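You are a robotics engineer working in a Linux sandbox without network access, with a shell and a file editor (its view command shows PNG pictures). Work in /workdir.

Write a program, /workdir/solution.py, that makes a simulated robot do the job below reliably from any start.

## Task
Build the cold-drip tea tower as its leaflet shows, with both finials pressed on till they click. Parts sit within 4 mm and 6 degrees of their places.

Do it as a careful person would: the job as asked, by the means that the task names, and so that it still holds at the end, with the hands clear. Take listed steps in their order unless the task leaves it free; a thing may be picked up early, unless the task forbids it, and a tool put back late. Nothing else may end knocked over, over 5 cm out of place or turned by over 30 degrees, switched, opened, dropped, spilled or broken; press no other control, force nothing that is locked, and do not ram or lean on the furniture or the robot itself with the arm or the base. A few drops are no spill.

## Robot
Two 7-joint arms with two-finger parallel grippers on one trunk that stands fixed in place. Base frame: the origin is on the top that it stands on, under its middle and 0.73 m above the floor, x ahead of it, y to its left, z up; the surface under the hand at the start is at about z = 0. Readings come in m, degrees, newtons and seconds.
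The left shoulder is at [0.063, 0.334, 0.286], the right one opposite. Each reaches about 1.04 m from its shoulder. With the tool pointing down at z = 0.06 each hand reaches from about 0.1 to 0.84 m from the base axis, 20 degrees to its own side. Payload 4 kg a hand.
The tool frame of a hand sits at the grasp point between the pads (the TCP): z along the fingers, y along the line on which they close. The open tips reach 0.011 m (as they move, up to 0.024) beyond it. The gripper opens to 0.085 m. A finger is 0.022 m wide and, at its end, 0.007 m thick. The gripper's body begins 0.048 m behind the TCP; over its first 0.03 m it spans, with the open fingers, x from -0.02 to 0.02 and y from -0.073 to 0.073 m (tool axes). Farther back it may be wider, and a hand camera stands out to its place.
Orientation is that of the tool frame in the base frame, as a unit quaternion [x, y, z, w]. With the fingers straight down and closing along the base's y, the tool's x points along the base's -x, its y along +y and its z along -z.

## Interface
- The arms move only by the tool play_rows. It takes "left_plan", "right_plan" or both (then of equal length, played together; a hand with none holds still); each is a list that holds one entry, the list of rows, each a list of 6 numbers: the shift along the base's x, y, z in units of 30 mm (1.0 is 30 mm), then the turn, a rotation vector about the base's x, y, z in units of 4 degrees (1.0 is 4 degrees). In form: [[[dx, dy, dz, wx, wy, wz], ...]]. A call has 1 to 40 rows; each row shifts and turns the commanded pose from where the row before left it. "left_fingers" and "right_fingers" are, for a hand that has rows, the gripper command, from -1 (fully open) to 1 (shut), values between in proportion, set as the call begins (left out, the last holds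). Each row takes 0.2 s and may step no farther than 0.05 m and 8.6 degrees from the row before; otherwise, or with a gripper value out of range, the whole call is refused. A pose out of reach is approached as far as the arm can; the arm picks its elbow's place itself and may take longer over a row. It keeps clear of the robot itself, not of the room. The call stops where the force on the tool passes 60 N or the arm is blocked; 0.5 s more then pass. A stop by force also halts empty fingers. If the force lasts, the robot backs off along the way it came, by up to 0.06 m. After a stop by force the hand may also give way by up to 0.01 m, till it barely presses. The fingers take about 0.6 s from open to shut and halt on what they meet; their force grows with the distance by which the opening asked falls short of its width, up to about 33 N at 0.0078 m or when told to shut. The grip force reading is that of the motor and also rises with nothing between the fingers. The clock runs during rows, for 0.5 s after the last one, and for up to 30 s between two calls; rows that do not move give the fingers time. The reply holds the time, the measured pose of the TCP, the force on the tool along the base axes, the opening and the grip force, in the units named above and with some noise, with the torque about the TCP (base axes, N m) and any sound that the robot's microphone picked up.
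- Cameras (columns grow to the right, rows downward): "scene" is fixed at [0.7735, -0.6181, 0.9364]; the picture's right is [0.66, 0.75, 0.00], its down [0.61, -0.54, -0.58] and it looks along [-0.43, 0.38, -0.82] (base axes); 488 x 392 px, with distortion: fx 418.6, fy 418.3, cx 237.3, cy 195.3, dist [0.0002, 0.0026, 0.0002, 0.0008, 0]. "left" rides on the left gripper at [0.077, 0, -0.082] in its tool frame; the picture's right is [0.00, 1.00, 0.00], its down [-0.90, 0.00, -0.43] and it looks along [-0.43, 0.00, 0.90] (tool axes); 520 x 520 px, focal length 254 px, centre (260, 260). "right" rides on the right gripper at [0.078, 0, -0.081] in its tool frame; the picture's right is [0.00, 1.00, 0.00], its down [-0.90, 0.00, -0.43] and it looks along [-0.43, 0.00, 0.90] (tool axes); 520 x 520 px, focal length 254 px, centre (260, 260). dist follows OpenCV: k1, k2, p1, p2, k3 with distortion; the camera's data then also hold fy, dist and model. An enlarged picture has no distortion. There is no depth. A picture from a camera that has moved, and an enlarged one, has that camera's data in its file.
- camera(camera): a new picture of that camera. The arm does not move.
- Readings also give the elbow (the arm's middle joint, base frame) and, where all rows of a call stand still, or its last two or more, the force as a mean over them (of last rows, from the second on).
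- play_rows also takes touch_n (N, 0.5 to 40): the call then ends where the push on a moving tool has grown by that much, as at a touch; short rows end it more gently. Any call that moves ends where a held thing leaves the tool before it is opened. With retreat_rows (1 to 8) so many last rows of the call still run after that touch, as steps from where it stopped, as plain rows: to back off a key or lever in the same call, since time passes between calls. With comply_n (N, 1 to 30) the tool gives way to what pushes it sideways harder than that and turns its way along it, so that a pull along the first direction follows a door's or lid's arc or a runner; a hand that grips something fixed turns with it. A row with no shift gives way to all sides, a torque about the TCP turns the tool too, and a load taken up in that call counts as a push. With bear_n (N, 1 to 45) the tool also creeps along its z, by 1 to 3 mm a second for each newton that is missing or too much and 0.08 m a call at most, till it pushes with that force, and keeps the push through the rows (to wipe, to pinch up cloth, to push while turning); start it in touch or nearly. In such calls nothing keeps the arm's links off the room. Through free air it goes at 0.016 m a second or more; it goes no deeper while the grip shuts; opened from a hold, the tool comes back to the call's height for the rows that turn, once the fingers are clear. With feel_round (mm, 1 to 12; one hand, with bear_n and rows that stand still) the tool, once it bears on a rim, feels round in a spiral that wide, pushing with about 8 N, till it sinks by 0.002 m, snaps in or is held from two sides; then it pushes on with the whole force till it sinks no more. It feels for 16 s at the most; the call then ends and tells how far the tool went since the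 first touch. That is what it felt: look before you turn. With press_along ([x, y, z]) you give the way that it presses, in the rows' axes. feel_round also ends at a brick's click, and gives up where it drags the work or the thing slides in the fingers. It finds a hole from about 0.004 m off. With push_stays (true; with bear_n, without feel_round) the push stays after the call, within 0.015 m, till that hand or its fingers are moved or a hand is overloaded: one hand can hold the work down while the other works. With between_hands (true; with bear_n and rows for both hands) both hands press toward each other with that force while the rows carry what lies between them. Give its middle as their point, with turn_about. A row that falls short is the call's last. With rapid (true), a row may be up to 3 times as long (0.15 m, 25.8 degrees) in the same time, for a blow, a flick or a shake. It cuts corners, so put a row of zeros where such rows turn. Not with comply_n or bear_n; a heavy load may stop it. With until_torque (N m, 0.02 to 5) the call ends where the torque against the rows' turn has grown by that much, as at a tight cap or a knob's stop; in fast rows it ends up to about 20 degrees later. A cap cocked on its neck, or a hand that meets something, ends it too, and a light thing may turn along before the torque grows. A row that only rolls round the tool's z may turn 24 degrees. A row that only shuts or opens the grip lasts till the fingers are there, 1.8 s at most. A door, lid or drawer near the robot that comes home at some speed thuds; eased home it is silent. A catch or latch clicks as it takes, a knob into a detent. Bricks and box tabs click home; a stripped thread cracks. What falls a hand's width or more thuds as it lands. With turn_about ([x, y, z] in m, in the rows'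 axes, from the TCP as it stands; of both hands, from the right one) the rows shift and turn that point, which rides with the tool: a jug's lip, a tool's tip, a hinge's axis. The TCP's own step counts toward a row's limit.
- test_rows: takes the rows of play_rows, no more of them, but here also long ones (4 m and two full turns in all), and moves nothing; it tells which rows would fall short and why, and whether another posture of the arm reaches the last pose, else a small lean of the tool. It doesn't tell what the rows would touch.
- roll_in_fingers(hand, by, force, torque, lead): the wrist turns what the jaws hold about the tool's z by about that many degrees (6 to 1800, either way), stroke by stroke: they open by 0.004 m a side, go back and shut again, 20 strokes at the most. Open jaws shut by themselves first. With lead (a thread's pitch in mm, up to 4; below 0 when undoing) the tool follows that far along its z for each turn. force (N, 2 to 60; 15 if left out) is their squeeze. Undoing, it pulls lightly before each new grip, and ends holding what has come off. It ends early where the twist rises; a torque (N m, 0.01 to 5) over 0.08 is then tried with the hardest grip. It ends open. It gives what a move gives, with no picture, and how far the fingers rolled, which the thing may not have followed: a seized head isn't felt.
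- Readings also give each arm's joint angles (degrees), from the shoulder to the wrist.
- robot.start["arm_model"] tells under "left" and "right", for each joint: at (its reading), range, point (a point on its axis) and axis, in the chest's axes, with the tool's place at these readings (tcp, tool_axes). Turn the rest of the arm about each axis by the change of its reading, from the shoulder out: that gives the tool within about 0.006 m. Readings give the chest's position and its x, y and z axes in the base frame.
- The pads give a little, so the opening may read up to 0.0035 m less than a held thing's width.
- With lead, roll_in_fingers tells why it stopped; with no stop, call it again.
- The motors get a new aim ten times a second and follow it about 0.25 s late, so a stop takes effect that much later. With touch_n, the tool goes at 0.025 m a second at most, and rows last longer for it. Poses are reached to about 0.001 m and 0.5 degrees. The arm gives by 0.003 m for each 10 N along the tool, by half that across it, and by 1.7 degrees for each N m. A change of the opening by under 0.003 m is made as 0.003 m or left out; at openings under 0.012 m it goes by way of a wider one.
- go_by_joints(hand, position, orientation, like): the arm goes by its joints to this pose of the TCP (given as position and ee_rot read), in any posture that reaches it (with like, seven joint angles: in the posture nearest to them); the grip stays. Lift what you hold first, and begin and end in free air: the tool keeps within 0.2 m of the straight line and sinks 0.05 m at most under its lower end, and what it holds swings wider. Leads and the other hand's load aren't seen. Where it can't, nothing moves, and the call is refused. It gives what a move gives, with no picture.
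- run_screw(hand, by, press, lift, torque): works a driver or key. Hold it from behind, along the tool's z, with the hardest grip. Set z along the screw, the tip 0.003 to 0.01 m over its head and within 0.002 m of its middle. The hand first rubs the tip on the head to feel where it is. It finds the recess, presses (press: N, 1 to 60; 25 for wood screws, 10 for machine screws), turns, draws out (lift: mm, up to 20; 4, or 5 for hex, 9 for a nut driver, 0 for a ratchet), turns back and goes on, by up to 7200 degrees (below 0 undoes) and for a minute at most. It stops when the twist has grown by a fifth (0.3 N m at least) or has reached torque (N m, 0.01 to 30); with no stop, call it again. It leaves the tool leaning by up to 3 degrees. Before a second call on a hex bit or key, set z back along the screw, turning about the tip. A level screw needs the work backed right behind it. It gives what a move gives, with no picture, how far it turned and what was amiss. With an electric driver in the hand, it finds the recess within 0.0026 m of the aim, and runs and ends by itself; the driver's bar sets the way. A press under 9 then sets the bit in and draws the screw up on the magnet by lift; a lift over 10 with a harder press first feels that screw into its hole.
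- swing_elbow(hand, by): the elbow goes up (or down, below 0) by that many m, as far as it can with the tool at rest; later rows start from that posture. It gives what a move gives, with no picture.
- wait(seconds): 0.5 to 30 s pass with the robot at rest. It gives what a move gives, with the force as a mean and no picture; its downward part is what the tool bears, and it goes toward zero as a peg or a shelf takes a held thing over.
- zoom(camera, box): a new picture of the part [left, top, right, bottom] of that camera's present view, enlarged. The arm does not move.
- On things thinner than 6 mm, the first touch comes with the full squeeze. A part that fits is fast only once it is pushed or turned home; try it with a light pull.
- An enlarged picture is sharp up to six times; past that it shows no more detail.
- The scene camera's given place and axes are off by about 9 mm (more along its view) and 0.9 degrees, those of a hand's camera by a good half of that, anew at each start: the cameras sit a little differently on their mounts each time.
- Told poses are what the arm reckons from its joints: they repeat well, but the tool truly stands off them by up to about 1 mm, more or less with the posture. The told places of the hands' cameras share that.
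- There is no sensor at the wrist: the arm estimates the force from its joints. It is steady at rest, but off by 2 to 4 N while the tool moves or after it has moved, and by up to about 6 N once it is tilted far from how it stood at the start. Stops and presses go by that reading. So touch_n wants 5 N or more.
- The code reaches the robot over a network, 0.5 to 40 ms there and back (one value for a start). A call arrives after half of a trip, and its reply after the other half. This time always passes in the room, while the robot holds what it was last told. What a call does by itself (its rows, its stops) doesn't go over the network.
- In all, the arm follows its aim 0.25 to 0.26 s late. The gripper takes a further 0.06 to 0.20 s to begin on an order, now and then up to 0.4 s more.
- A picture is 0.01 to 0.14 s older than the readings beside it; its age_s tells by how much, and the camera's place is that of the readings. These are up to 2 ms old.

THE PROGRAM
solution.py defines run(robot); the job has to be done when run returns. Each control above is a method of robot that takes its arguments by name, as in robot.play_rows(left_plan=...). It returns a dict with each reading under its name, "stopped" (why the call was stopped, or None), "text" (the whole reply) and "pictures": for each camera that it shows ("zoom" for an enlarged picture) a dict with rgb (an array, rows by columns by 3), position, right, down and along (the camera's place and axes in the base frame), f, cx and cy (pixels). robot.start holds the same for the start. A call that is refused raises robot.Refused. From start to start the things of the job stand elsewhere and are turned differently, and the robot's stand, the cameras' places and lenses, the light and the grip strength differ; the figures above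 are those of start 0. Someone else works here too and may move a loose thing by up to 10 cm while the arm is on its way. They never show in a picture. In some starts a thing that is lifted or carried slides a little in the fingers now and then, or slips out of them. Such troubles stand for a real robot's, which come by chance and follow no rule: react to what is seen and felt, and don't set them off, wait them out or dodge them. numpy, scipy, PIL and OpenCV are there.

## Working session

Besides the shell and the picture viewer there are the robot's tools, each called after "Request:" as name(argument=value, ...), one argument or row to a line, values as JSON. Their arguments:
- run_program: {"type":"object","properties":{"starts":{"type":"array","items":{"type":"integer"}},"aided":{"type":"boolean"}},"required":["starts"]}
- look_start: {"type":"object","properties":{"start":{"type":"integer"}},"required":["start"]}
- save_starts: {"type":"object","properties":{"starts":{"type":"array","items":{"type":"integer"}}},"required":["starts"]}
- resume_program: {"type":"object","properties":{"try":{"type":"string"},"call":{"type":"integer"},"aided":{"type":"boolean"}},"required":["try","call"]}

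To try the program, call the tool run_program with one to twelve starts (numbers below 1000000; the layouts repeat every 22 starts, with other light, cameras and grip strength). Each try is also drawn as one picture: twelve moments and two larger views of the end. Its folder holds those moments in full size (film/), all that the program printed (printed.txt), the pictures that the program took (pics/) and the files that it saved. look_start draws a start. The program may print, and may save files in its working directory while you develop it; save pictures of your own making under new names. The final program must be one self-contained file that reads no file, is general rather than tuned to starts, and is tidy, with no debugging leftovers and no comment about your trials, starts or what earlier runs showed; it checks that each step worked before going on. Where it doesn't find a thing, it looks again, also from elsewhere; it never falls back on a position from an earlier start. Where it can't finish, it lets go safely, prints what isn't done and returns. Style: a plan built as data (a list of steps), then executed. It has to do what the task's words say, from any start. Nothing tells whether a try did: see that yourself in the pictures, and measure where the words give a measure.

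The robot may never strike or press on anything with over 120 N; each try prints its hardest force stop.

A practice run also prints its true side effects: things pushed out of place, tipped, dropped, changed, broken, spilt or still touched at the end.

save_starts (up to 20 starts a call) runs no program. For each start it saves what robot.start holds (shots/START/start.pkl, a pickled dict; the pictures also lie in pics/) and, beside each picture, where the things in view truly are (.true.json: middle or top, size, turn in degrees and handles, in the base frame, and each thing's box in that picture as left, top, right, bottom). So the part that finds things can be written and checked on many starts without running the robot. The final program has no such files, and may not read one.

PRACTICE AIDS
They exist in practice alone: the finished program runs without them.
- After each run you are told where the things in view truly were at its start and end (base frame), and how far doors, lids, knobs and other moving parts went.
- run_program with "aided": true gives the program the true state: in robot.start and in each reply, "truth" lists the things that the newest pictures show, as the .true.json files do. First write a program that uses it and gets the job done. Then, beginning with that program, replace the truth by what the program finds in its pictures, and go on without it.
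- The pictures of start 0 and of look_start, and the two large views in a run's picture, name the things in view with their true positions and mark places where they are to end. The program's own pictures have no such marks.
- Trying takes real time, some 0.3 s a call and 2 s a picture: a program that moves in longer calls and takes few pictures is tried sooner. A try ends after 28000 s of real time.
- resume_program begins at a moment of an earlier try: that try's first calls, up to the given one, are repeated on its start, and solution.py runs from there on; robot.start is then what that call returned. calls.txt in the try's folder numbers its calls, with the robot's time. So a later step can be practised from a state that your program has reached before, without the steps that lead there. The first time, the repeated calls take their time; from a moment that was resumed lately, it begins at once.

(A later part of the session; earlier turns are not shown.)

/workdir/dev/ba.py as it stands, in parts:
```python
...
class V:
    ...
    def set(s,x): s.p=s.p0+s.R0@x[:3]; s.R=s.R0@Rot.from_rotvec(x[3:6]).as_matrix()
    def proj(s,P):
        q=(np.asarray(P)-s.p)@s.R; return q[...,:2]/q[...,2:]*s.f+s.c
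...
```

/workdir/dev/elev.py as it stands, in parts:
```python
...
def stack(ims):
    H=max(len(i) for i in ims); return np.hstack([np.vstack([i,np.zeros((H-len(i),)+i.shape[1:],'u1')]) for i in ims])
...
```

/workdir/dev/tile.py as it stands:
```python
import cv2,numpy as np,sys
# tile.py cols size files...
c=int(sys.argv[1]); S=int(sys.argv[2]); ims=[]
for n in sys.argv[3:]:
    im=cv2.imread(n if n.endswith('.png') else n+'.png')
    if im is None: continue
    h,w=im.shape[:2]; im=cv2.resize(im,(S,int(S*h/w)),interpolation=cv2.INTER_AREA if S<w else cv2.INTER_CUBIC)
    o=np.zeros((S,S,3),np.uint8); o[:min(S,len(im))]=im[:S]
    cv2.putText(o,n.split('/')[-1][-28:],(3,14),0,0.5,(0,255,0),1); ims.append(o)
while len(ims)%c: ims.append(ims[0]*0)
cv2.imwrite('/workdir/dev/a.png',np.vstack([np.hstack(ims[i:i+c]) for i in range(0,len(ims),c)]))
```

View /workdir/dev/a.png

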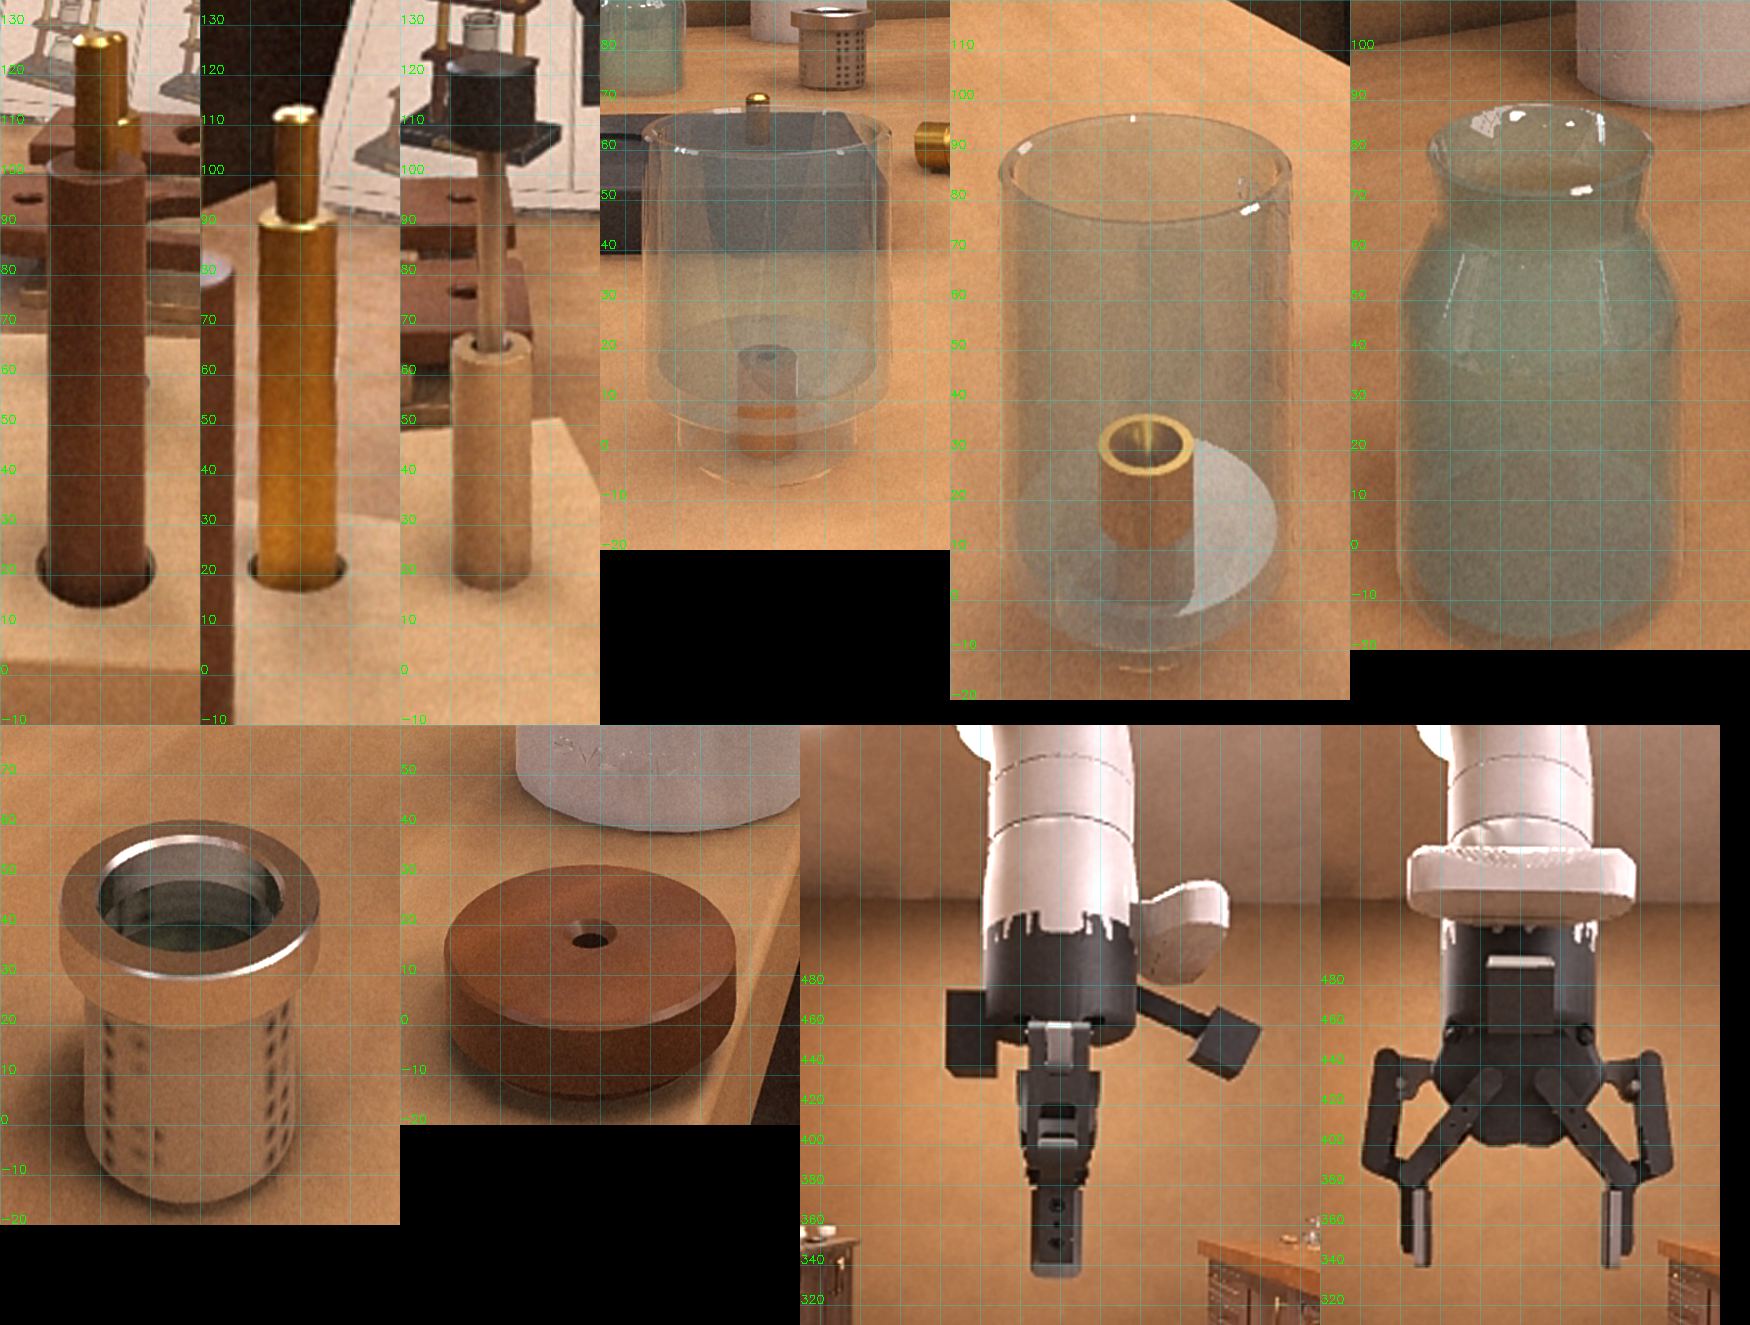

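```bash
cd /workdir; cat > dev/plan.py <<'E'
import sys; sys.path.insert(0,'/workdir/dev')
from elev import *
def top(v,c,yaw,z,hx,hy,px,step=0.01):
    a=np.radians(yaw); ex=np.array([np.cos(a),np.sin(a),0]); ey=np.array([-ex[1],ex[0],0])
    x=np.arange(-hx,hx,px); y=np.arange(hy,-hy,-px)
    P=np.array([c[0],c[1],z])+x[None,:,None]*ex+y[:,None,None]*ey
    uv=v.proj(P).astype('f'); im=cv2.remap(v.im,uv[...,0],uv[...,1],cv2.INTER_CUBIC)
    im=np.clip(im.astype('f')*1.5,0,255).astype('u1'); o=im.copy()
    for a in np.arange(-0.3,0.3,step):
        X=int(round((a+hx)/px)); Y=int(round((hy-a)/px)); col=(0,0,255) if abs(a)<1e-6 else (255,255,0)
        cv2.line(o,(X,0),(X,len(y)),col,1); cv2.line(o,(0,Y),(len(x),Y),col,1)
    return cv2.addWeighted(im,0.75,o,0.25,0)
if __name__=='__main__':
    D='runs/006_start1/'; x=np.load(D+'cal.npy')
    def L(n):
        v=V(D+n); v.set(x); return v
    B=(0.327,0.123)
    a=stack([top(L('base4'),B,-17,0.022,0.11,0.07,0.00025),top(L('base5'),B,-17,0.022,0.11,0.07,0.00025)])
    b=stack([top(L('shelf0z'),(0.612,0.108),-174,0.026,0.085,0.035,0.0002),top(L('fin0z'),(0.379,-0.02),35,0.011,0.02,0.02,0.0001,0.005),top(L('brew0z'),(0.327,0.309),0,0.064,0.035,0.035,0.00015,0.005)])
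    W=max(a.shape[1],b.shape[1]); pad=lambda i:np.pad(i,((0,0),(0,W-i.shape[1]),(0,0)))
    cv2.imwrite('dev/a.png',np.vstack([pad(a),pad(b)]))
E
python3 dev/plan.py
```

```text
(no output)
```

View /workdir/dev/a.png

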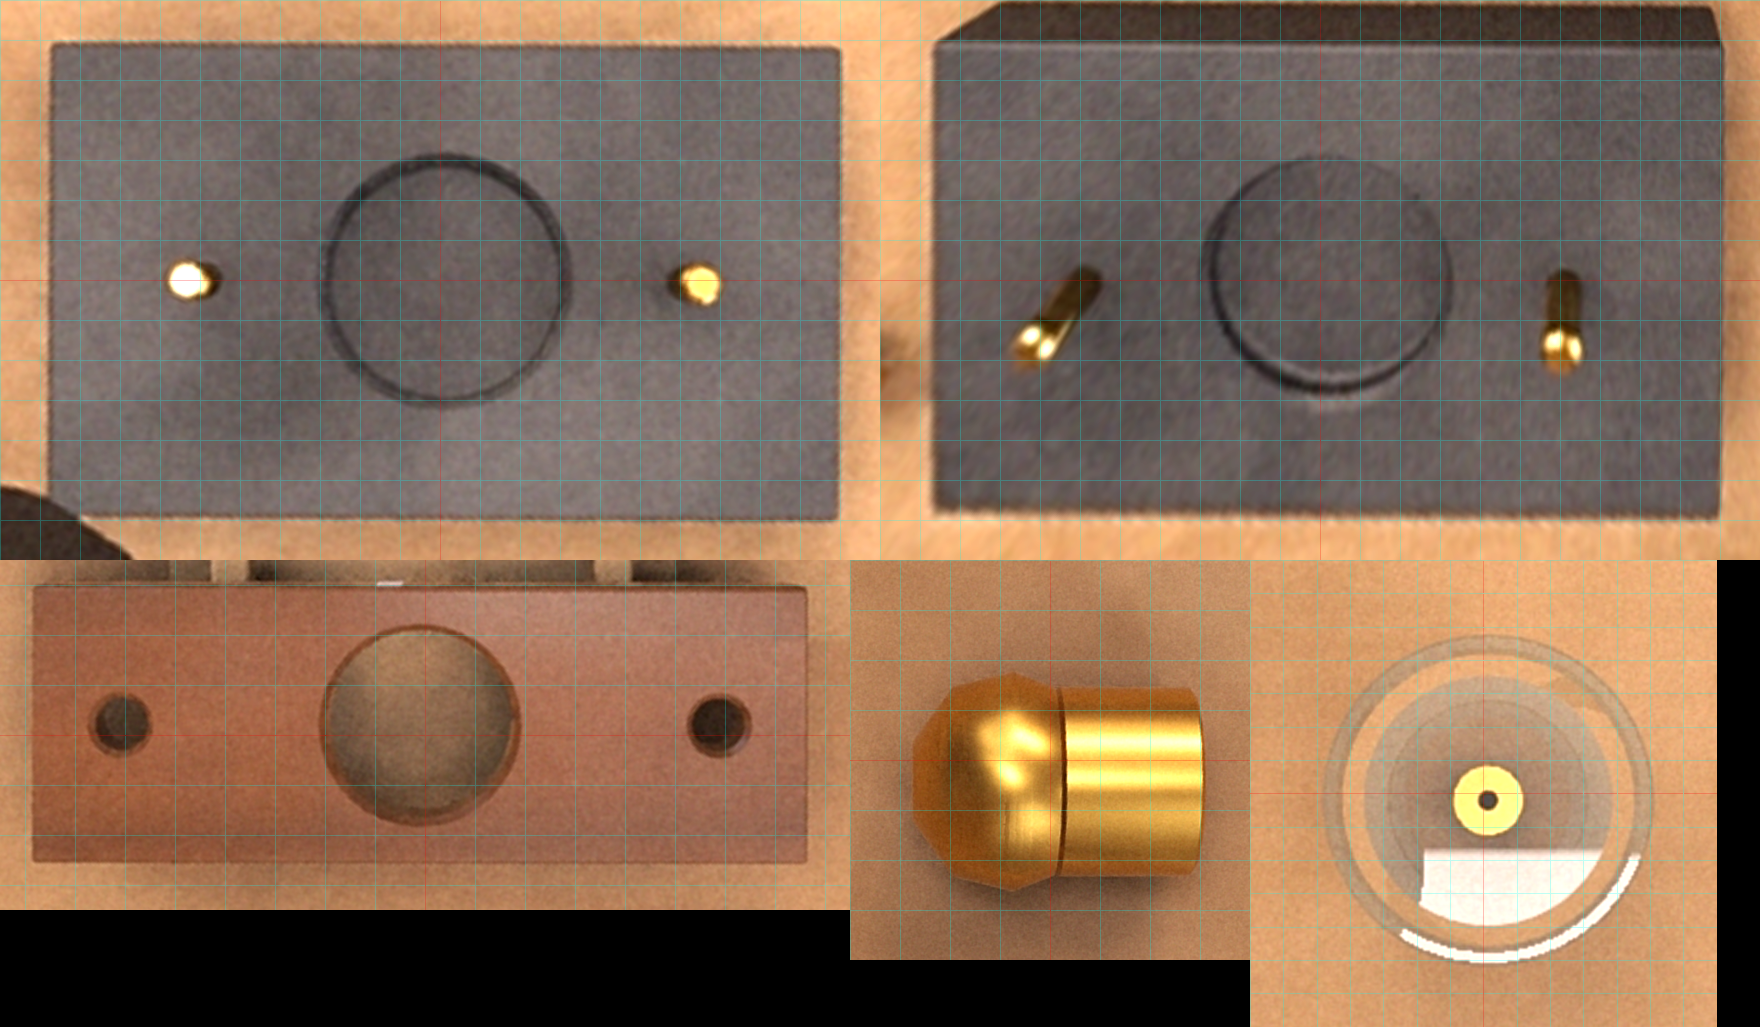

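```bash
cd /workdir; cat > dev/lib1.py <<'E'
import numpy as np, cv2, time, pickle
from scipy.spatial.transform import Rotation as Rot
def frame(az,tilt=0):
    return Rot.from_euler('z',az,degrees=True)*Rot.from_euler('y',tilt,degrees=True)*Rot.from_quat([1,0,0,0])
def wrap(a): return (a+180)%360-180
def tip(w): return 0.011+np.sqrt(0.05715**2-(0.0368-(0.085-w)/2)**2)-0.0437
def ik(h,p,rot):
    m=1 if h=='left' else -1
    Rm=rot.as_matrix(); W=np.array(p)-0.3095*Rm[:,2]-np.array([0.06,0.33*m,0.2858])
    r=np.hypot(W[0],W[1]); az=np.arctan2(W[1],W[0])
    a,b=0.4208,0.3143; c=(r*r+W[2]**2-a*a-b*b)/(2*a*b); q4=np.arccos(np.clip(c,-1,1))
    q2=np.arctan2(r,W[2])-np.arctan2(b*np.sin(q4),a+b*np.cos(q4))
    M=(Rot.from_euler('ZY',[az,q2+q4]).inv()*rot*Rot.from_euler('z',np.pi)).as_euler('ZYZ')
    return np.degrees([-m*az,q2,0,q4,m*M[0],M[1],m*M[2]])
class R:
    def __init__(s,robot,h='left'):
        s.r=robot; s.last=robot.start; s.h=h
    def pose(s): return np.array(s.last[s.h+'_position']),Rot.from_quat(s.last[s.h+'_ee_rot'])
    def at(s):
        p,r=s.pose(); m=r.as_matrix(); az=np.degrees(np.arctan2(-m[0,1]*-1,-m[1,1])); u=np.array([np.cos(np.radians(az)),np.sin(np.radians(az)),0])
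        return p,az,np.degrees(np.arctan2(-m[:,2]@u,-m[2,2]))
    def show(s,tag):
        h=s.h;L=s.last; extra=[l for l in L['text'].split('\n') if not l.startswith(('time','left_','right_','chest','left joints','right joints'))]
        print(f"{L['time']:6.1f} {tag}",np.round(np.array(L[h+'_position'])*1000,1).tolist(),'F',L[h+'_wrist_force'],'op',round(L[h+'_opening']*1000,1),L[h+'_gripper_force'],'q3 %d q7 %d'%(L[h+'_joint angles'][2],L[h+'_joint angles'][6]),L['stopped'] or '',*extra)
    def rows(s,rows,tag='',fingers=None,**kw):
        for i in range(0,len(rows),40):
            a={s.h+'_plan':[[list(map(float,r)) for r in rows[i:i+40]]]}
            if fingers is not None: a[s.h+'_fingers']=fingers
            s.last=s.r.play_rows(**a,**kw)
        s.show(tag)
    def path(s,poses,hold=2,**kw):
        p0,r0=s.pose(); rows=[]
        for p,r in poses:
            rows.append(list((p-p0)/0.03)+list((r*r0.inv()).as_rotvec(degrees=True)/4)); p0,r0=p,r
        s.rows(rows+[[0]*6]*hold,**kw)
    def line(s,p,rot=None,step=0.03,**kw):
        p0,r0=s.pose(); p=np.array(p,float); rot=r0 if rot is None else rot; w=(rot*r0.inv()).as_rotvec()
        n=int(max(1,np.ceil(np.linalg.norm(p-p0)/step),np.ceil(np.degrees(np.linalg.norm(w))/7)))
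        s.path([(p0+(p-p0)*t,Rot.from_rotvec(w*t)*r0) for t in np.arange(1,n+1)/n],**kw)
    def by(s,d,**kw): s.line(s.pose()[0]+d,**kw)
    def travel(s,p,az,tilt=0,**kw):
        o=np.array([0.06,0.33 if s.h=='left' else -0.33])
        def cyl(p,az,t):
            a=np.degrees(np.arctan2(p[1]-o[1],p[0]-o[0])); return np.array([np.hypot(*(p[:2]-o)),a,p[2],wrap(az-a),t])
        a=cyl(*s.at()); b=cyl(np.array(p,float),az,tilt); d=b-a
        n=int(max(1,np.ceil(np.linalg.norm([d[0],np.radians(d[1])*max(a[0],b[0]),d[2]])/0.04),np.ceil(np.hypot(d[1]+d[3],d[4])/7.5)))
        out=[]
        for t in np.arange(1,n+1)/n:
            c=a+d*t; out.append((np.array([o[0]+c[0]*np.cos(np.radians(c[1])),o[1]+c[0]*np.sin(np.radians(c[1])),c[2]]),frame(c[1]+c[3],c[4])))
        s.path(out,**kw)
    def grip(s,w,tag='grip'): s.rows([[0]*6]*1,fingers=float(np.clip(1-w/0.0425,-1,1)),tag=tag)
    def home(s,p,az,tilt=0):
        rot=frame(az,tilt); s.last=s.r.go_by_joints(hand=s.h,position=list(p),orientation=list(rot.as_quat()),like=list(ik(s.h,p,rot))); s.show('home')
    def truth(s,name,near=None,cam=None):
        T=s.r.camera(camera=cam or s.h)['truth'] if near is None or True else None
        T=[t for t in T if name in t['name']]
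        if near is not None: T=sorted(T,key=lambda t:np.linalg.norm(np.array(t['centre'][:len(near)])-near))[:1]
        for t in T: print('      truth',t['name'],t['centre'],t['yaw'],t['tilt'],t['foot_top_z'])
        return T
    def pic(s,name,zoom=0,cam=None,c=(260,300)):
        h=cam or s.h
        r=s.r.camera(camera=h) if not zoom else s.r.zoom(camera=h,box=[c[0]-260/zoom,c[1]-260/zoom,c[0]+260/zoom,c[1]+260/zoom])
        p=r['pictures']['zoom' if zoom else h]
        cv2.imwrite(name+'.png',p['rgb'][:,:,::-1])
        q={k:v for k,v in p.items() if k!='rgb'}
        q['tool']={k:s.last[k] for k in s.last if k.startswith(h)}; q['truth']=r.get('truth')
        pickle.dump(q,open(name+'.pkl','wb'))
B=np.array([0.3272,0.1228]); U=np.array([np.cos(np.radians(-17.2)),np.sin(np.radians(-17.2))])
def pickplace(r,name,src,z,w,az,dst,dz,az2,depth,off=(0,0),openw=None,safe=0.27,tilt=0):
    print('==',name)
    openw=openw or min(0.085,w+0.025); src=np.array(src); dst=np.array(dst)+off
    r.travel([*src,safe],az,tilt,tag='over',fingers=1-openw/0.0425)
    r.line([*src,z],tag='down'); r.grip(0); r.pic(name+'_g',2); r.truth(name.split('_')[0],src)
    r.line([*src,safe],tag='lift')
    r.travel([*dst,max(safe,z+dz+depth+0.03)],az2,tilt,tag='carry')
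    r.line([*dst,z+dz+depth+0.006],frame(az2,tilt),tag='hover'); r.pic(name+'_h',2); r.truth(name.split('_')[0],dst)
    r.line([*dst,z+dz-0.003],step=0.003,touch_n=8,hold=0,tag='insert(want %.1f)'%((z+dz)*1000))
    if r.pose()[0][2]>z+dz+0.003:
        r.rows([[0]*6]*3,bear_n=8,feel_round=4,tag='feel')
    r.truth(name.split('_')[0],dst)
    r.grip(openw,'open'); r.line([*dst,max(safe,z+dz+0.06)],tag='up'); r.truth(name.split('_')[0],dst); r.pic(name+'_e',2)
E
cat dev/lib1.py > solution.py; cat >> solution.py <<'E'
def run(robot):
    r=R(robot,'right'); r.by([0,0,0.1]); r.home([0.38,-0.27,0.42],10)
    r.h='left'; r.by([0,0,0.05]); r.home([0.5,0.3,0.3],0)
    pickplace(r,'walnut_a',(0.590,0.283),0.098,0.02,15,B+0.06*U,0.014,-17,0.02)
    pickplace(r,'walnut_b',(0.662,0.302),0.098,0.02,15,B-0.06*U,0.014,-17,0.02,off=(0.002,0))
    pickplace(r,'flask',(0.255,-0.118),0.056,0.058,-60,B,0.016,-17,0.004)
    pickplace(r,'shelf_a',(0.612,0.108),0.032,0.056,6,B,0.100,-17.2,0.025,openw=0.074)
    pickplace(r,'brew',(0.327,0.309),0.055,0.05,0,B,0.116,-17,0.01)
    pickplace(r,'basket',(0.140,-0.086),0.059,0.052,-80,B,0.143,-17,0.037)
    pickplace(r,'brass_a',(0.608,0.215),0.086,0.016,15,B+0.06*U,0.120,-17,0.015,safe=0.33)
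    pickplace(r,'brass_b',(0.680,0.235),0.086,0.016,15,B-0.06*U,0.120,-17,0.015,safe=0.33,off=(0,0.002))
    pickplace(r,'shelf_b',(0.621,0.018),0.032,0.056,6,B,0.194,-17.2,0.022,openw=0.074,safe=0.28)
E
```

```text
(no output)
```

Request:
run_program(
  starts=[1],
  aided=true,
)

```text
start 1: the program ran to its end; ended at 206 s after 149 calls; force stops 0; side effects: none; picture: runs/007_start1/film.png
truly, at the start (base frame, m): tower base middle [0.327, 0.123, 0.02], turned -17.0 degrees; drip flask middle [0.255, -0.118, 0.04], turned 109.0 degrees; walnut column middle [0.662, 0.302, 0.067], turned -165.0 degrees; brass column middle [0.68, 0.235, 0.059], turned -165.0 degrees; tower shelf middle [0.612, 0.108, 0.021], turned -174.0 degrees; walnut column middle [0.59, 0.283, 0.067], turned -165.0 degrees; brass column middle [0.608, 0.215, 0.059], turned -165.0 degrees; tower shelf middle [0.621, 0.018, 0.021], turned -174.0 degrees; short brew glass middle [0.327, 0.309, 0.032], turned 163.0 degrees; leaf basket middle [0.14, -0.086, 0.024], turned 147.0 degrees; tall water glass middle [0.104, 0.157, 0.044], turned -171.0 degrees; tank lid middle [0.187, 0.352, 0.009], turned 147.0 degrees; drip needle middle [0.536, 0.232, 0.071], turned -165.0 degrees; tower finial middle [0.379, -0.02, 0.011], turned 35.0 degrees; tower finial middle [0.177, 0.126, 0.011], turned -52.0 degrees; leaflet middle [0.64, -0.142, 0.133], turned 179.0 degrees
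truly, at the end (base frame, m): tower base middle [0.327, 0.124, 0.02], turned -18.0 degrees; drip flask middle [0.327, 0.123, 0.056], turned 151.0 degrees; walnut column middle [0.27, 0.143, 0.083], turned 171.0 degrees; brass column middle [0.27, 0.143, 0.18], turned 163.0 degrees; tower shelf middle [0.326, 0.124, 0.122], turned 162.0 degrees; walnut column middle [0.384, 0.106, 0.083], turned 162.0 degrees; brass column middle [0.384, 0.106, 0.18], turned 163.0 degrees; tower shelf middle [0.327, 0.124, 0.217], turned 162.0 degrees; short brew glass middle [0.327, 0.123, 0.145], turned 147.0 degrees; leaf basket middle [0.326, 0.123, 0.163], turned -150.0 degrees; tall water glass middle [0.104, 0.157, 0.044], turned -171.0 degrees; tank lid middle [0.187, 0.352, 0.009], turned 147.0 degrees; drip needle middle [0.536, 0.232, 0.071], turned -165.0 degrees; tower finial middle [0.379, -0.02, 0.011], turned 35.0 degrees; tower finial middle [0.177, 0.126, 0.011], turned -52.0 degrees; shelf rest middle [0.616, 0.063, 0.008], turned -174.0 degrees
1, 235.2, 85.8] F [0.2, -0.6, 0.8] op 16.0 23.6 q3 0 q7 -22 
      truth brass column [0.68, 0.235, 0.059] -165.0 1 [0.006, 0.112]
 176.3 lift [680.1, 235.4, 329.9] F [-0.6, -0.8, -0.8] op 16.0 23.5 q3 1 q7 -22 
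 179.8 carry [269.7, 142.3, 329.7] F [-0.7, 0.1, -0.6] op 16.0 23.4 q3 -11 q7 -23 
 181.6 hover [270.0, 142.3, 226.7] F [-0.5, -0.1, 0.3] op 16.0 23.8 q3 -13 q7 -25 
      truth brass column [0.27, 0.143, 0.2] 163.0 0 [0.147, 0.253]
 183.9 insert(want 206.0) [269.8, 142.6, 206.8] F [-0.6, -0.4, 2.0] op 16.0 23.6 q3 -13 q7 -26 stopped in row 8 (left hand): the force on the tool changed by as much as was asked; the commanded pose now lies on the row's line, as far along as the tool got stopped in row 8 (left hand): the force on the tool changed by as much as was asked; the commanded pose now lies on the row's line, as far along as the tool got
      truth brass column [0.27, 0.143, 0.18] 163.0 0 [0.127, 0.233]
 184.9 open [269.8, 142.6, 206.7] F [-0.2, -0.7, 1.6] op 40.8 0.1 q3 -13 q7 -26 
 186.8 up [269.2, 143.1, 330.2] F [-0.4, 0.0, 0.3] op 40.8 0.1 q3 -12 q7 -23 
      truth brass column [0.27, 0.143, 0.18] 163.0 0 [0.127, 0.233]
== shelf_b
 189.8 over [621.9, 18.0, 280.1] F [0.1, 0.4, 0.3] op 74.0 0.0 q3 -4 q7 -36 
 192.5 down [620.2, 18.1, 31.6] F [0.3, 0.0, 0.1] op 74.0 0.1 q3 -3 q7 -36 
 194.1 grip [620.2, 18.0, 31.7] F [0.2, -0.1, 0.5] op 56.0 23.7 q3 -3 q7 -36 
      truth tower shelf [0.621, 0.018, 0.021] -174.0 0 [0.016, 0.026]
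 196.8 lift [621.5, 18.0, 280.3] F [-0.1, 0.0, -0.5] op 56.0 23.7 q3 -3 q7 -35 
 199.4 carry [327.3, 122.9, 279.8] F [-0.2, -0.5, -0.9] op 56.0 23.8 q3 -11 q7 -22 
 200.5 hover [327.2, 122.5, 254.7] F [-1.2, 0.1, -0.9] op 56.0 23.8 q3 -11 q7 -22 
      truth tower shelf [0.327, 0.122, 0.244] 163.0 0 [0.238, 0.249]
 203.4 insert(want 226.0) [327.4, 122.6, 228.1] F [0.3, 0.1, 1.3] op 56.0 24.4 q3 -11 q7 -23 stopped in row 11 (left hand): the force on the tool changed by as much as was asked; the commanded pose now lies on the row's line, as far along as the tool got stopped in row 11 (left hand): the force on the tool changed by as much as was asked; the commanded pose now lies on the row's line, as far along as the tool got
      truth tower shelf [0.328, 0.123, 0.217] 163.0 0 [0.212, 0.222]
 204.3 open [327.4, 122.6, 228.0] F [0.4, -0.1, 1.2] op 74.8 0.0 q3 -11 q7 -23 
 205.7 up [327.0, 122.2, 285.9] F [-1.8, -1.6, -0.5] op 74.8 0.0 q3 -11 q7 -22 
      truth tower shelf [0.327, 0.124, 0.217] 162.0 0 [0.212, 0.222]
```

```bash
cd /workdir/runs/007_start1; sed -E 's/stopped in row ([0-9]+) \(left hand\): the force on the tool changed by as much as was asked; the commanded pose now lies on the row.s line, as far along as the tool got/TOUCH/g' printed.txt | grep -vE " (over|lift|carry|down|up) " | head -78 | cut -c1-260; python3 /workdir/dev/tile.py 5 380 walnut_a_g walnut_a_h flask_g flask_h shelf_a_g shelf_a_h brew_g brew_h basket_g basket_h brass_a_g brass_a_h shelf_b_h shelf_b_e brew_e
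```

```text
   1.7  [371.4, -61.2, 406.8] F [1.4, 2.1, 0.0] op 85.2 0.0 q3 -13 q7 136 
   9.3 home [379.8, -269.5, 419.8] F [2.0, -0.1, 1.2] op 85.2 0.1 q3 6 q7 0 
  10.6  [486.4, 490.2, 324.8] F [-0.5, -0.5, -0.3] op 85.2 0.2 q3 51 q7 -141 
  18.2 home [499.7, 299.9, 300.0] F [-1.5, -0.8, 0.0] op 85.2 0.0 q3 0 q7 -3 
== walnut_a
  22.9 grip [589.9, 283.0, 98.6] F [-1.3, 0.0, 1.2] op 20.0 23.9 q3 3 q7 -17 
      truth walnut column [0.59, 0.283, 0.067] -165.0 0 [0.006, 0.127]
  29.4 hover [384.9, 106.0, 138.0] F [-0.5, -0.4, 0.3] op 20.0 23.5 q3 -7 q7 -21 
      truth walnut column [0.384, 0.106, 0.106] 163.0 0 [0.045, 0.167]
  32.1 insert(want 112.0) [384.9, 104.9, 114.4] F [0.5, 0.0, 0.9] op 20.0 24.4 q3 -7 q7 -22 TOUCH TOUCH
      truth walnut column [0.384, 0.105, 0.083] 163.0 1 [0.022, 0.143]
  33.2 open [384.9, 104.9, 114.3] F [0.7, 0.1, 0.4] op 44.8 0.1 q3 -7 q7 -22 
      truth walnut column [0.384, 0.106, 0.083] 163.0 0 [0.022, 0.143]
== walnut_b
  41.5 grip [661.7, 301.0, 99.4] F [-0.8, -0.3, 0.2] op 20.0 23.6 q3 3 q7 -15 
      truth walnut column [0.662, 0.301, 0.067] -165.0 1 [0.006, 0.127]
  49.2 hover [272.1, 141.2, 137.9] F [0.0, -1.0, 1.2] op 20.0 23.7 q3 -11 q7 -29 
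      truth walnut column [0.273, 0.141, 0.106] 163.0 1 [0.045, 0.166]
  50.7 insert(want 112.0) [272.4, 140.7, 132.7] F [0.4, -0.3, 0.5] op 20.0 23.8 q3 -11 q7 -29 TOUCH TOUCH
  69.0 feel [271.5, 140.3, 112.0] F [0.8, 3.7, 8.2] op 20.0 23.3 q3 -10 q7 -32  the left tool went since the first touch: [0.0001, 0.0001, -0.0032]
      truth walnut column [0.271, 0.141, 0.083] 171.0 3 [0.022, 0.144]
  70.4 open [271.5, 140.6, 112.0] F [-0.3, -0.4, -0.6] op 44.8 0.0 q3 -10 q7 -32 
      truth walnut column [0.27, 0.143, 0.083] 171.0 0 [0.022, 0.143]
== flask
  79.1 grip [255.1, -117.9, 56.1] F [-1.5, 0.4, 0.7] op 56.8 23.9 q3 -18 q7 -21 
      truth drip flask [0.255, -0.118, 0.04] 109.0 0 [0.0, 0.081]
  86.5 hover [327.2, 122.6, 82.8] F [-0.1, -0.5, -0.9] op 56.8 23.9 q3 -8 q7 -28 
      truth drip flask [0.327, 0.123, 0.067] 152.0 0 [0.027, 0.107]
  88.2 insert(want 72.0) [327.1, 123.4, 71.9] F [-1.0, -0.1, 2.1] op 56.8 23.4 q3 -8 q7 -28 TOUCH TOUCH
      truth drip flask [0.327, 0.123, 0.056] 152.0 0 [0.016, 0.096]
  89.6 open [327.9, 122.7, 72.1] F [-0.6, -0.2, 0.5] op 83.2 0.0 q3 -8 q7 -28 
      truth drip flask [0.327, 0.123, 0.056] 151.0 0 [0.016, 0.096]
== shelf_a
  98.5 grip [612.6, 108.1, 32.2] F [0.5, 0.2, 0.6] op 56.0 24.3 q3 -1 q7 -28 
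      truth tower shelf [0.612, 0.108, 0.021] -174.0 0 [0.016, 0.026]
 105.2 hover [326.9, 122.5, 163.1] F [1.3, -0.8, -0.5] op 56.0 23.6 q3 -10 q7 -24 
      truth tower shelf [0.326, 0.123, 0.152] 163.0 0 [0.147, 0.157]
 108.4 insert(want 132.0) [327.9, 122.5, 133.4] F [1.0, -0.8, -0.1] op 56.0 23.4 q3 -9 q7 -25 TOUCH TOUCH
      truth tower shelf [0.327, 0.123, 0.122] 163.0 0 [0.117, 0.127]
 109.3 open [327.9, 122.5, 133.4] F [0.9, -0.9, -0.5] op 74.0 0.1 q3 -9 q7 -25 
      truth tower shelf [0.327, 0.123, 0.122] 162.0 0 [0.117, 0.127]
== brew
 117.5 grip [326.6, 308.3, 54.7] F [-0.8, -0.2, 0.5] op 49.6 24.2 q3 2 q7 0 
      truth short brew glass [0.327, 0.308, 0.032] 164.0 0 [0.0, 0.064]
 123.6 hover [326.9, 123.0, 187.9] F [-0.2, 0.5, 0.0] op 49.6 23.9 q3 -12 q7 -24 
      truth short brew glass [0.327, 0.123, 0.165] 147.0 0 [0.133, 0.198]
 125.6 insert(want 171.0) [327.0, 122.7, 168.1] F [-0.2, -1.2, 1.1] op 49.6 24.1 q3 -12 q7 -25 
      truth short brew glass [0.327, 0.123, 0.146] 147.0 0 [0.113, 0.178]
 126.7 open [327.0, 122.7, 168.1] F [-0.1, -1.4, 1.8] op 74.8 0.0 q3 -12 q7 -25 
      truth short brew glass [0.327, 0.123, 0.145] 147.0 0 [0.113, 0.177]
== basket
 135.2 grip [140.0, -85.8, 58.9] F [1.0, 0.1, 0.3] op 52.0 23.2 q3 -23 q7 -22 
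      truth leaf basket [0.14, -0.086, 0.024] 147.0 0 [0.0, 0.047]
 141.6 hover [326.9, 122.4, 245.0] F [-0.6, 0.0, 1.0] op 52.0 24.2 q3 -12 q7 -23 
      truth leaf basket [0.327, 0.122, 0.21] -150.0 0 [0.186, 0.233]
 145.3 insert(want 202.0) [327.0, 122.2, 198.5] F [0.6, -0.7, 1.3] op 52.0 23.6 q3 -12 q7 -24 
      truth leaf basket [0.327, 0.122, 0.163] -150.0 0 [0.14, 0.187]
 146.4 open [326.9, 122.3, 198.5] F [0.7, -0.7, 1.6] op 76.8 0.0 q3 -12 q7 -24 
      truth leaf basket [0.327, 0.122, 0.163] -150.0 0 [0.139, 0.186]
== brass_a
 154.5 grip [608.2, 214.7, 86.3] F [-1.7, -1.6, -0.6] op 16.0 23.7 q3 0 q7 -26 
      truth brass column [0.608, 0.215, 0.059] -165.0 0 [0.006, 0.112]
 161.2 hover [385.1, 105.0, 227.2] F [0.1, -0.6, 0.4] op 16.0 23.8 q3 -10 q7 -21 
      truth brass column [0.385, 0.105, 0.2] 163.0 0 [0.147, 0.253]
 163.8 insert(want 206.0) [384.6, 104.8, 207.3] F [-0.7, 0.3, 2.7] op 16.0 24.1 q3 -10 q7 -21 TOUCH TOUCH
      truth brass column [0.384, 0.105, 0.18] 163.0 0 [0.127, 0.233]
 164.9 open [384.6, 104.8, 207.3] F [-0.4, 0.2, 2.1] op 40.8 0.0 q3 -10 q7 -21 
      truth brass column [0.384, 0.105, 0.18] 163.0 0 [0.127, 0.233]
== brass_b
 173.6 grip [680.1, 235.2, 85.8] F [0.2, -0.6, 0.8] op 16.0 23.6 q3 0 q7 -22 
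      truth brass column [0.68, 0.235, 0.059] -165.0 1 [0.006, 0.112]
 181.6 hover [270.0, 142.3, 226.7] F [-0.5, -0.1, 0.3] op 16.0 23.8 q3 -13 q7 -25 
      truth brass column [0.27, 0.143, 0.2] 163.0 0 [0.147, 0.253]
 183.9 insert(want 206.0) [269.8, 142.6, 206.8] F [-0.6, -0.4, 2.0] op 16.0 23.6 q3 -13 q7 -26 TOUCH TOUCH
      truth brass column [0.27, 0.143, 0.18] 163.0 0 [0.127, 0.233]
 184.9 open [269.8, 142.6, 206.7] F [-0.2, -0.7, 1.6] op 40.8 0.1 q3 -13 q7 -26 
      truth brass column [0.27, 0.143, 0.18] 163.0 0 [0.127, 0.233]
== shelf_b
```

View /workdir/dev/a.png

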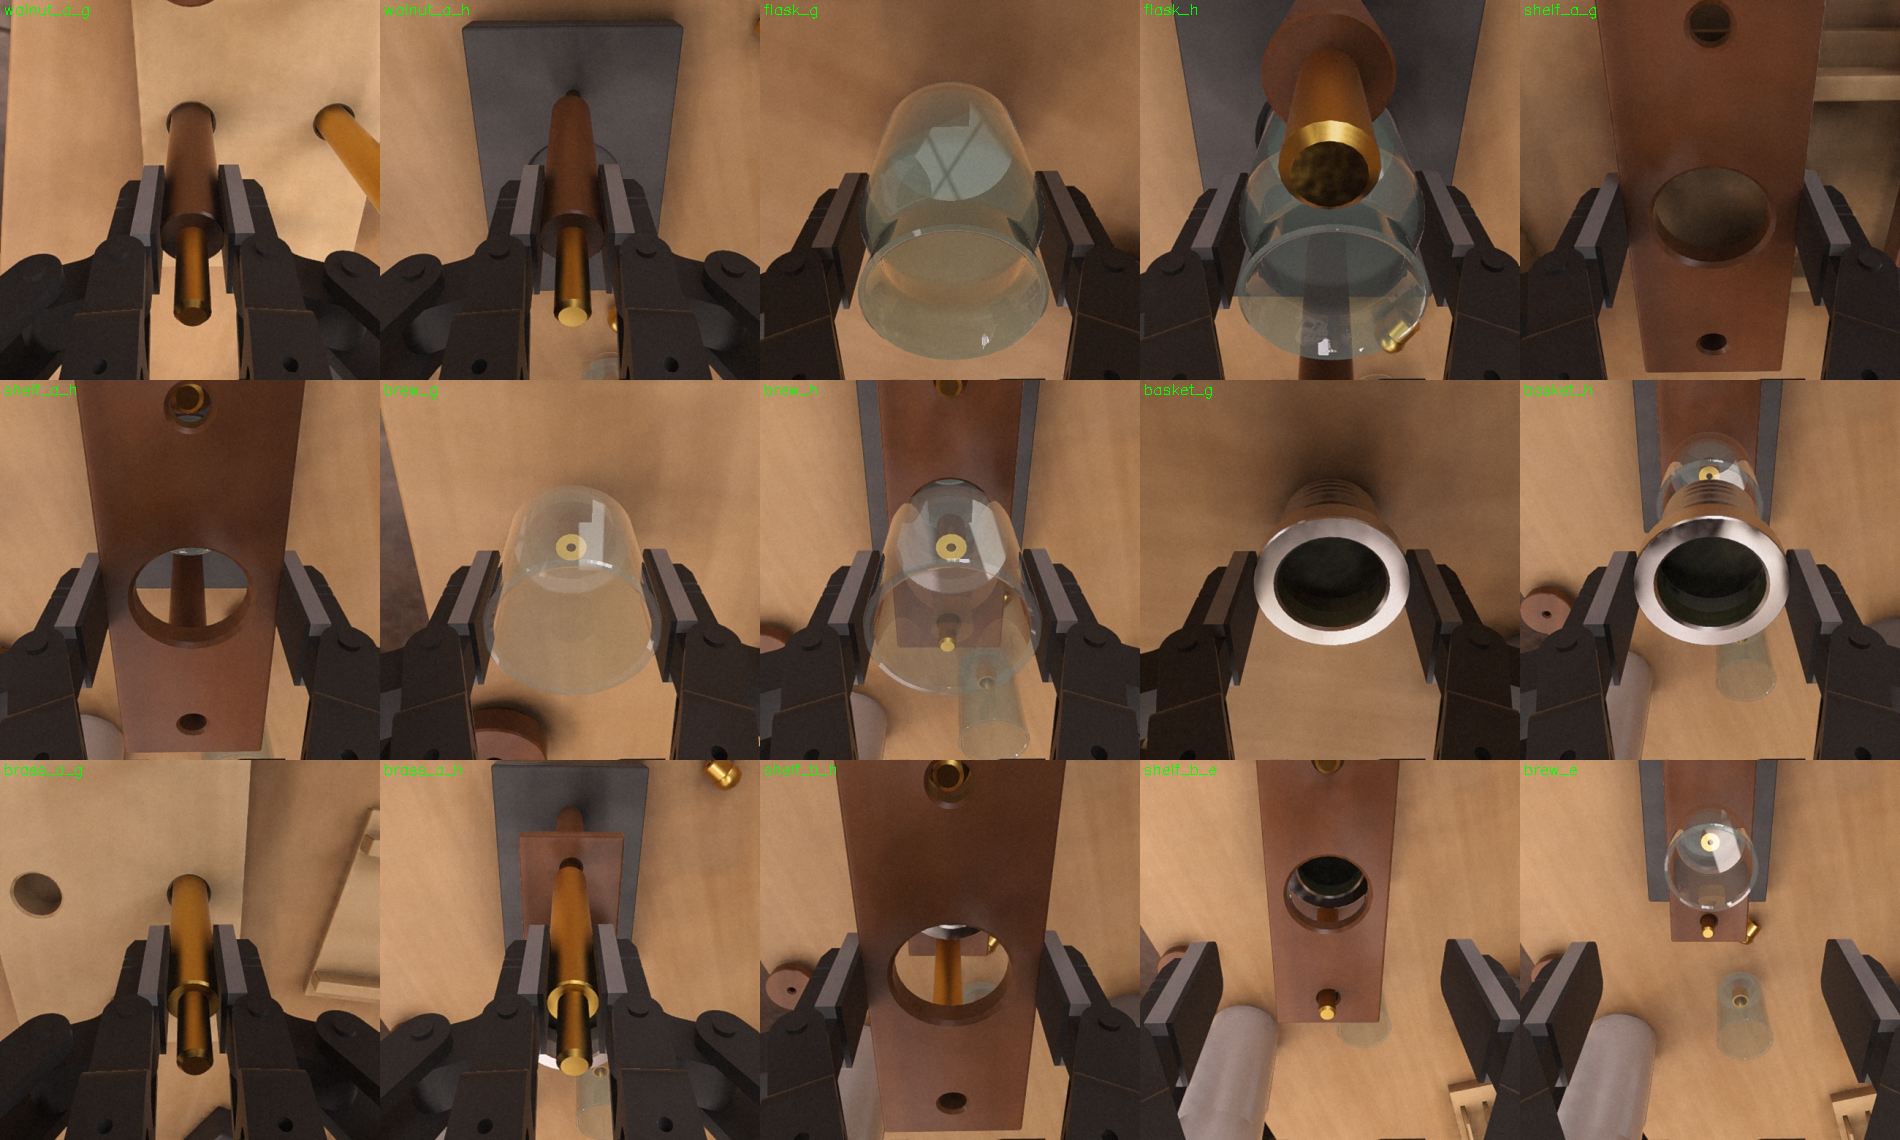

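```bash
cd /workdir; cat >> dev/lib1.py <<'E'
def show(s,tag):
    h=s.h;L=s.last; extra=[l[:60] if 'changed by as much' not in l else 'TOUCH' for l in L['text'].split('\n') if not l.startswith(('time','left_','right_','chest','left joints','right joints'))]
    print(f"{L['time']:6.1f} {tag}",np.round(np.array(L[h+'_position'])*1000,1).tolist(),'F',L[h+'_wrist_force'],'op',round(L[h+'_opening']*1000,1),L[h+'_gripper_force'],*extra)
R.show=show
def u(a): return np.array([np.cos(np.radians(a)),np.sin(np.radians(a)),0])
E
cat dev/lib1.py > solution.py; cat >> solution.py <<'E'
def run(robot):
    r=R(robot); r.rows([[0]*6]); r.by([0,0,0.03])
    C=np.array([0.379,-0.02,0.011])+0.005*u(215); t=-40; az=35
    g=np.array([0.0042,0,tip(0.022)-0.006]); g[0]*=-1
    P=C-frame(az,t).apply(g)
    r.travel([P[0],P[1]-0.02,0.32],az,t,fingers=1-0.045/0.0425)
    r.line(P+[0,0,0.04]); r.pic('f0',2); r.line(P,step=0.01,tag='down'); r.pic('f1',3); r.grip(0); r.pic('f2',4); r.truth('finial',C[:2])
    r.by([0,-0.02,0.3],tag='lift'); r.pic('f3',4); r.truth('finial',C[:2])
    peg=np.array([0.384,0.106,0.222+0.019]); az2=-107; t2=t+85
    Q=peg-frame(az2,t2).apply(g)
    r.travel(Q+[0,0,0.07],az2,t2,tag='carry'); r.line(Q+[0,0,0.017],frame(az2,t2),tag='hover'); r.pic('f4',4); r.truth('finial',peg[:2])
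    for k in range(9):
        r.by([0,0,-0.002],hold=3,tag='step'); r.truth('finial',peg[:2])
    r.pic('f5',4)
    r.grip(0.045); r.truth('finial',peg[:2]);r.pic('f6',4)
E
```

```text
(no output)
```

Request:
resume_program(
  try="runs/007_start1",
  call=149,
  aided=true,
)

```text
start 1: the program ran to its end; ended at 240 s after 39 calls; force stops 0; side effects: none; picture: runs/008_start1/film.png
truly, at the start (base frame, m): tower base middle [0.327, 0.123, 0.02], turned -17.0 degrees; drip flask middle [0.255, -0.118, 0.04], turned 109.0 degrees; walnut column middle [0.662, 0.302, 0.067], turned -165.0 degrees; brass column middle [0.68, 0.235, 0.059], turned -165.0 degrees; tower shelf middle [0.612, 0.108, 0.021], turned -174.0 degrees; walnut column middle [0.59, 0.283, 0.067], turned -165.0 degrees; brass column middle [0.608, 0.215, 0.059], turned -165.0 degrees; tower shelf middle [0.621, 0.018, 0.021], turned -174.0 degrees; short brew glass middle [0.327, 0.309, 0.032], turned 163.0 degrees; leaf basket middle [0.14, -0.086, 0.024], turned 147.0 degrees; tall water glass middle [0.104, 0.157, 0.044], turned -171.0 degrees; tank lid middle [0.187, 0.352, 0.009], turned 147.0 degrees; drip needle middle [0.536, 0.232, 0.071], turned -165.0 degrees; tower finial middle [0.379, -0.02, 0.011], turned 35.0 degrees; tower finial middle [0.177, 0.126, 0.011], turned -52.0 degrees; leaflet middle [0.64, -0.142, 0.133], turned 179.0 degrees
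truly, at the end (base frame, m): tower base middle [0.327, 0.124, 0.02], turned -18.0 degrees; drip flask middle [0.327, 0.123, 0.056], turned 151.0 degrees; walnut column middle [0.27, 0.143, 0.083], turned 171.0 degrees; brass column middle [0.27, 0.143, 0.18], turned 163.0 degrees; tower shelf middle [0.326, 0.124, 0.122], turned 162.0 degrees; walnut column middle [0.384, 0.106, 0.083], turned 162.0 degrees; brass column middle [0.384, 0.106, 0.18], turned 163.0 degrees; tower shelf middle [0.327, 0.124, 0.217], turned 162.0 degrees; short brew glass middle [0.327, 0.123, 0.145], turned 147.0 degrees; leaf basket middle [0.326, 0.123, 0.163], turned -150.0 degrees; tall water glass middle [0.104, 0.157, 0.044], turned -171.0 degrees; tank lid middle [0.187, 0.352, 0.009], turned 147.0 degrees; drip needle middle [0.536, 0.232, 0.071], turned -165.0 degrees; tower finial middle [0.384, 0.106, 0.238], turned -105.0 degrees; tower finial middle [0.177, 0.126, 0.011], turned -52.0 degrees; shelf rest middle [0.616, 0.063, 0.008], turned -174.0 degrees
 206.4  [326.8, 122.4, 285.8] F [-1.8, -1.6, -0.5] op 74.8 0.1
 207.5  [326.6, 122.7, 315.7] F [0.5, -1.5, 0.6] op 74.8 0.1
 210.2  [368.1, -48.0, 320.2] F [-1.1, 0.2, 1.0] op 44.8 0.0
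 212.9  [368.5, -26.7, 67.3] F [-1.3, 0.2, 1.0] op 44.8 0.1
 214.7 down [368.2, -27.5, 27.9] F [-0.2, 0.6, 1.6] op 44.8 0.1
 216.3 grip [368.2, -27.5, 27.9] F [-0.8, 0.7, 1.0] op 21.2 23.7
      truth tower finial [0.38, -0.02, 0.011] 55.0 85 [-0.002, 0.023]
 219.5 lift [368.3, -47.6, 328.3] F [0.1, -0.5, 1.0] op 21.2 24.8
      truth tower finial [0.379, -0.04, 0.311] 55.0 85 [0.299, 0.324]
 225.0 carry [379.4, 90.2, 321.3] F [-1.1, 0.6, -1.1] op 21.2 23.5
 226.3 hover [379.1, 91.3, 267.8] F [-1.2, 0.6, -0.8] op 21.2 23.6
      truth tower finial [0.384, 0.107, 0.253] -105.0 0 [0.239, 0.267]
 227.7 step [379.1, 91.3, 266.1] F [-2.4, 0.9, -0.6] op 21.2 23.8
      truth tower finial [0.384, 0.107, 0.251] -105.0 0 [0.237, 0.265]
 229.0 step [379.3, 91.3, 264.0] F [-1.8, 0.5, 0.6] op 21.2 24.7
      truth tower finial [0.384, 0.107, 0.249] -105.0 0 [0.235, 0.263]
 230.3 step [379.1, 91.0, 261.9] F [-1.1, 0.9, -0.3] op 21.2 24.0
      truth tower finial [0.384, 0.107, 0.247] -105.0 0 [0.233, 0.261]
 231.6 step [379.2, 91.1, 259.7] F [-1.6, -0.6, -1.7] op 21.2 24.2
      truth tower finial [0.384, 0.106, 0.245] -105.0 0 [0.231, 0.259]
 232.9 step [379.1, 91.3, 257.7] F [-0.5, 1.1, -0.7] op 21.2 23.6
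      truth tower finial [0.384, 0.106, 0.243] -105.0 0 [0.229, 0.257]
 234.2 step [379.3, 91.1, 255.9] F [-1.0, 0.2, -0.8] op 21.2 24.7
      truth tower finial [0.384, 0.106, 0.241] -105.0 0 [0.227, 0.255]
 235.6 step [379.1, 91.2, 254.0] F [-1.4, 1.2, -1.1] op 21.2 23.5
      truth tower finial [0.384, 0.106, 0.239] -105.0 0 [0.225, 0.253]
 236.9 step [379.2, 90.8, 252.5] F [-2.3, 0.4, 2.3] op 21.2 23.7
      truth tower finial [0.384, 0.106, 0.237] -105.0 0 [0.223, 0.252]
 238.2 step [379.3, 90.6, 252.4] F [-2.5, 0.5, 5.2] op 21.2 23.8
      truth tower finial [0.384, 0.106, 0.237] -105.0 0 [0.223, 0.251]
 239.6 grip [379.2, 90.6, 252.4] F [-1.5, 0.6, -0.6] op 44.8 0.0
      truth tower finial [0.384, 0.106, 0.238] -105.0 0 [0.224, 0.252]
```

```bash
cd /workdir; python3 dev/tile.py 4 380 runs/008_start1/f{0,1,2,3,4,5,6}; tail -2 runs/008_start1/calls.txt; cat dev/lib1.py > solution.py; cat >> solution.py <<'E'
def run(robot):
    r=R(robot); r.rows([[0]*6]); 
    r.by([-0.01,-0.03,0.05]); r.travel([0.384,0.106,0.31],-107,0,fingers=1)
    r.line([0.384,0.106,0.252+0.0243+0.004],frame(-107,0),tag='hover'); r.pic('p0',4)
    r.by([0,0,-0.008],step=0.002,touch_n=5,hold=0,tag='touch'); r.truth('finial',[0.384,0.106])
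    for k in range(9):
        r.by([0,0,-0.001 ],hold=3,tag='step'); r.truth('finial',[0.384,0.106])
    for f in [10,15,20,25,30,35]:
        r.rows([[0]*6]*8,bear_n=f,tag=f'bear{f}'); r.truth('finial',[0.384,0.106])
    print(r.last['text'])
    r.by([0,0,0.03]); r.pic('p1',4); r.truth('finial',[0.384,0.106])
E
```

```text
187 239.6 s camera
188 239.6 s zoom
```

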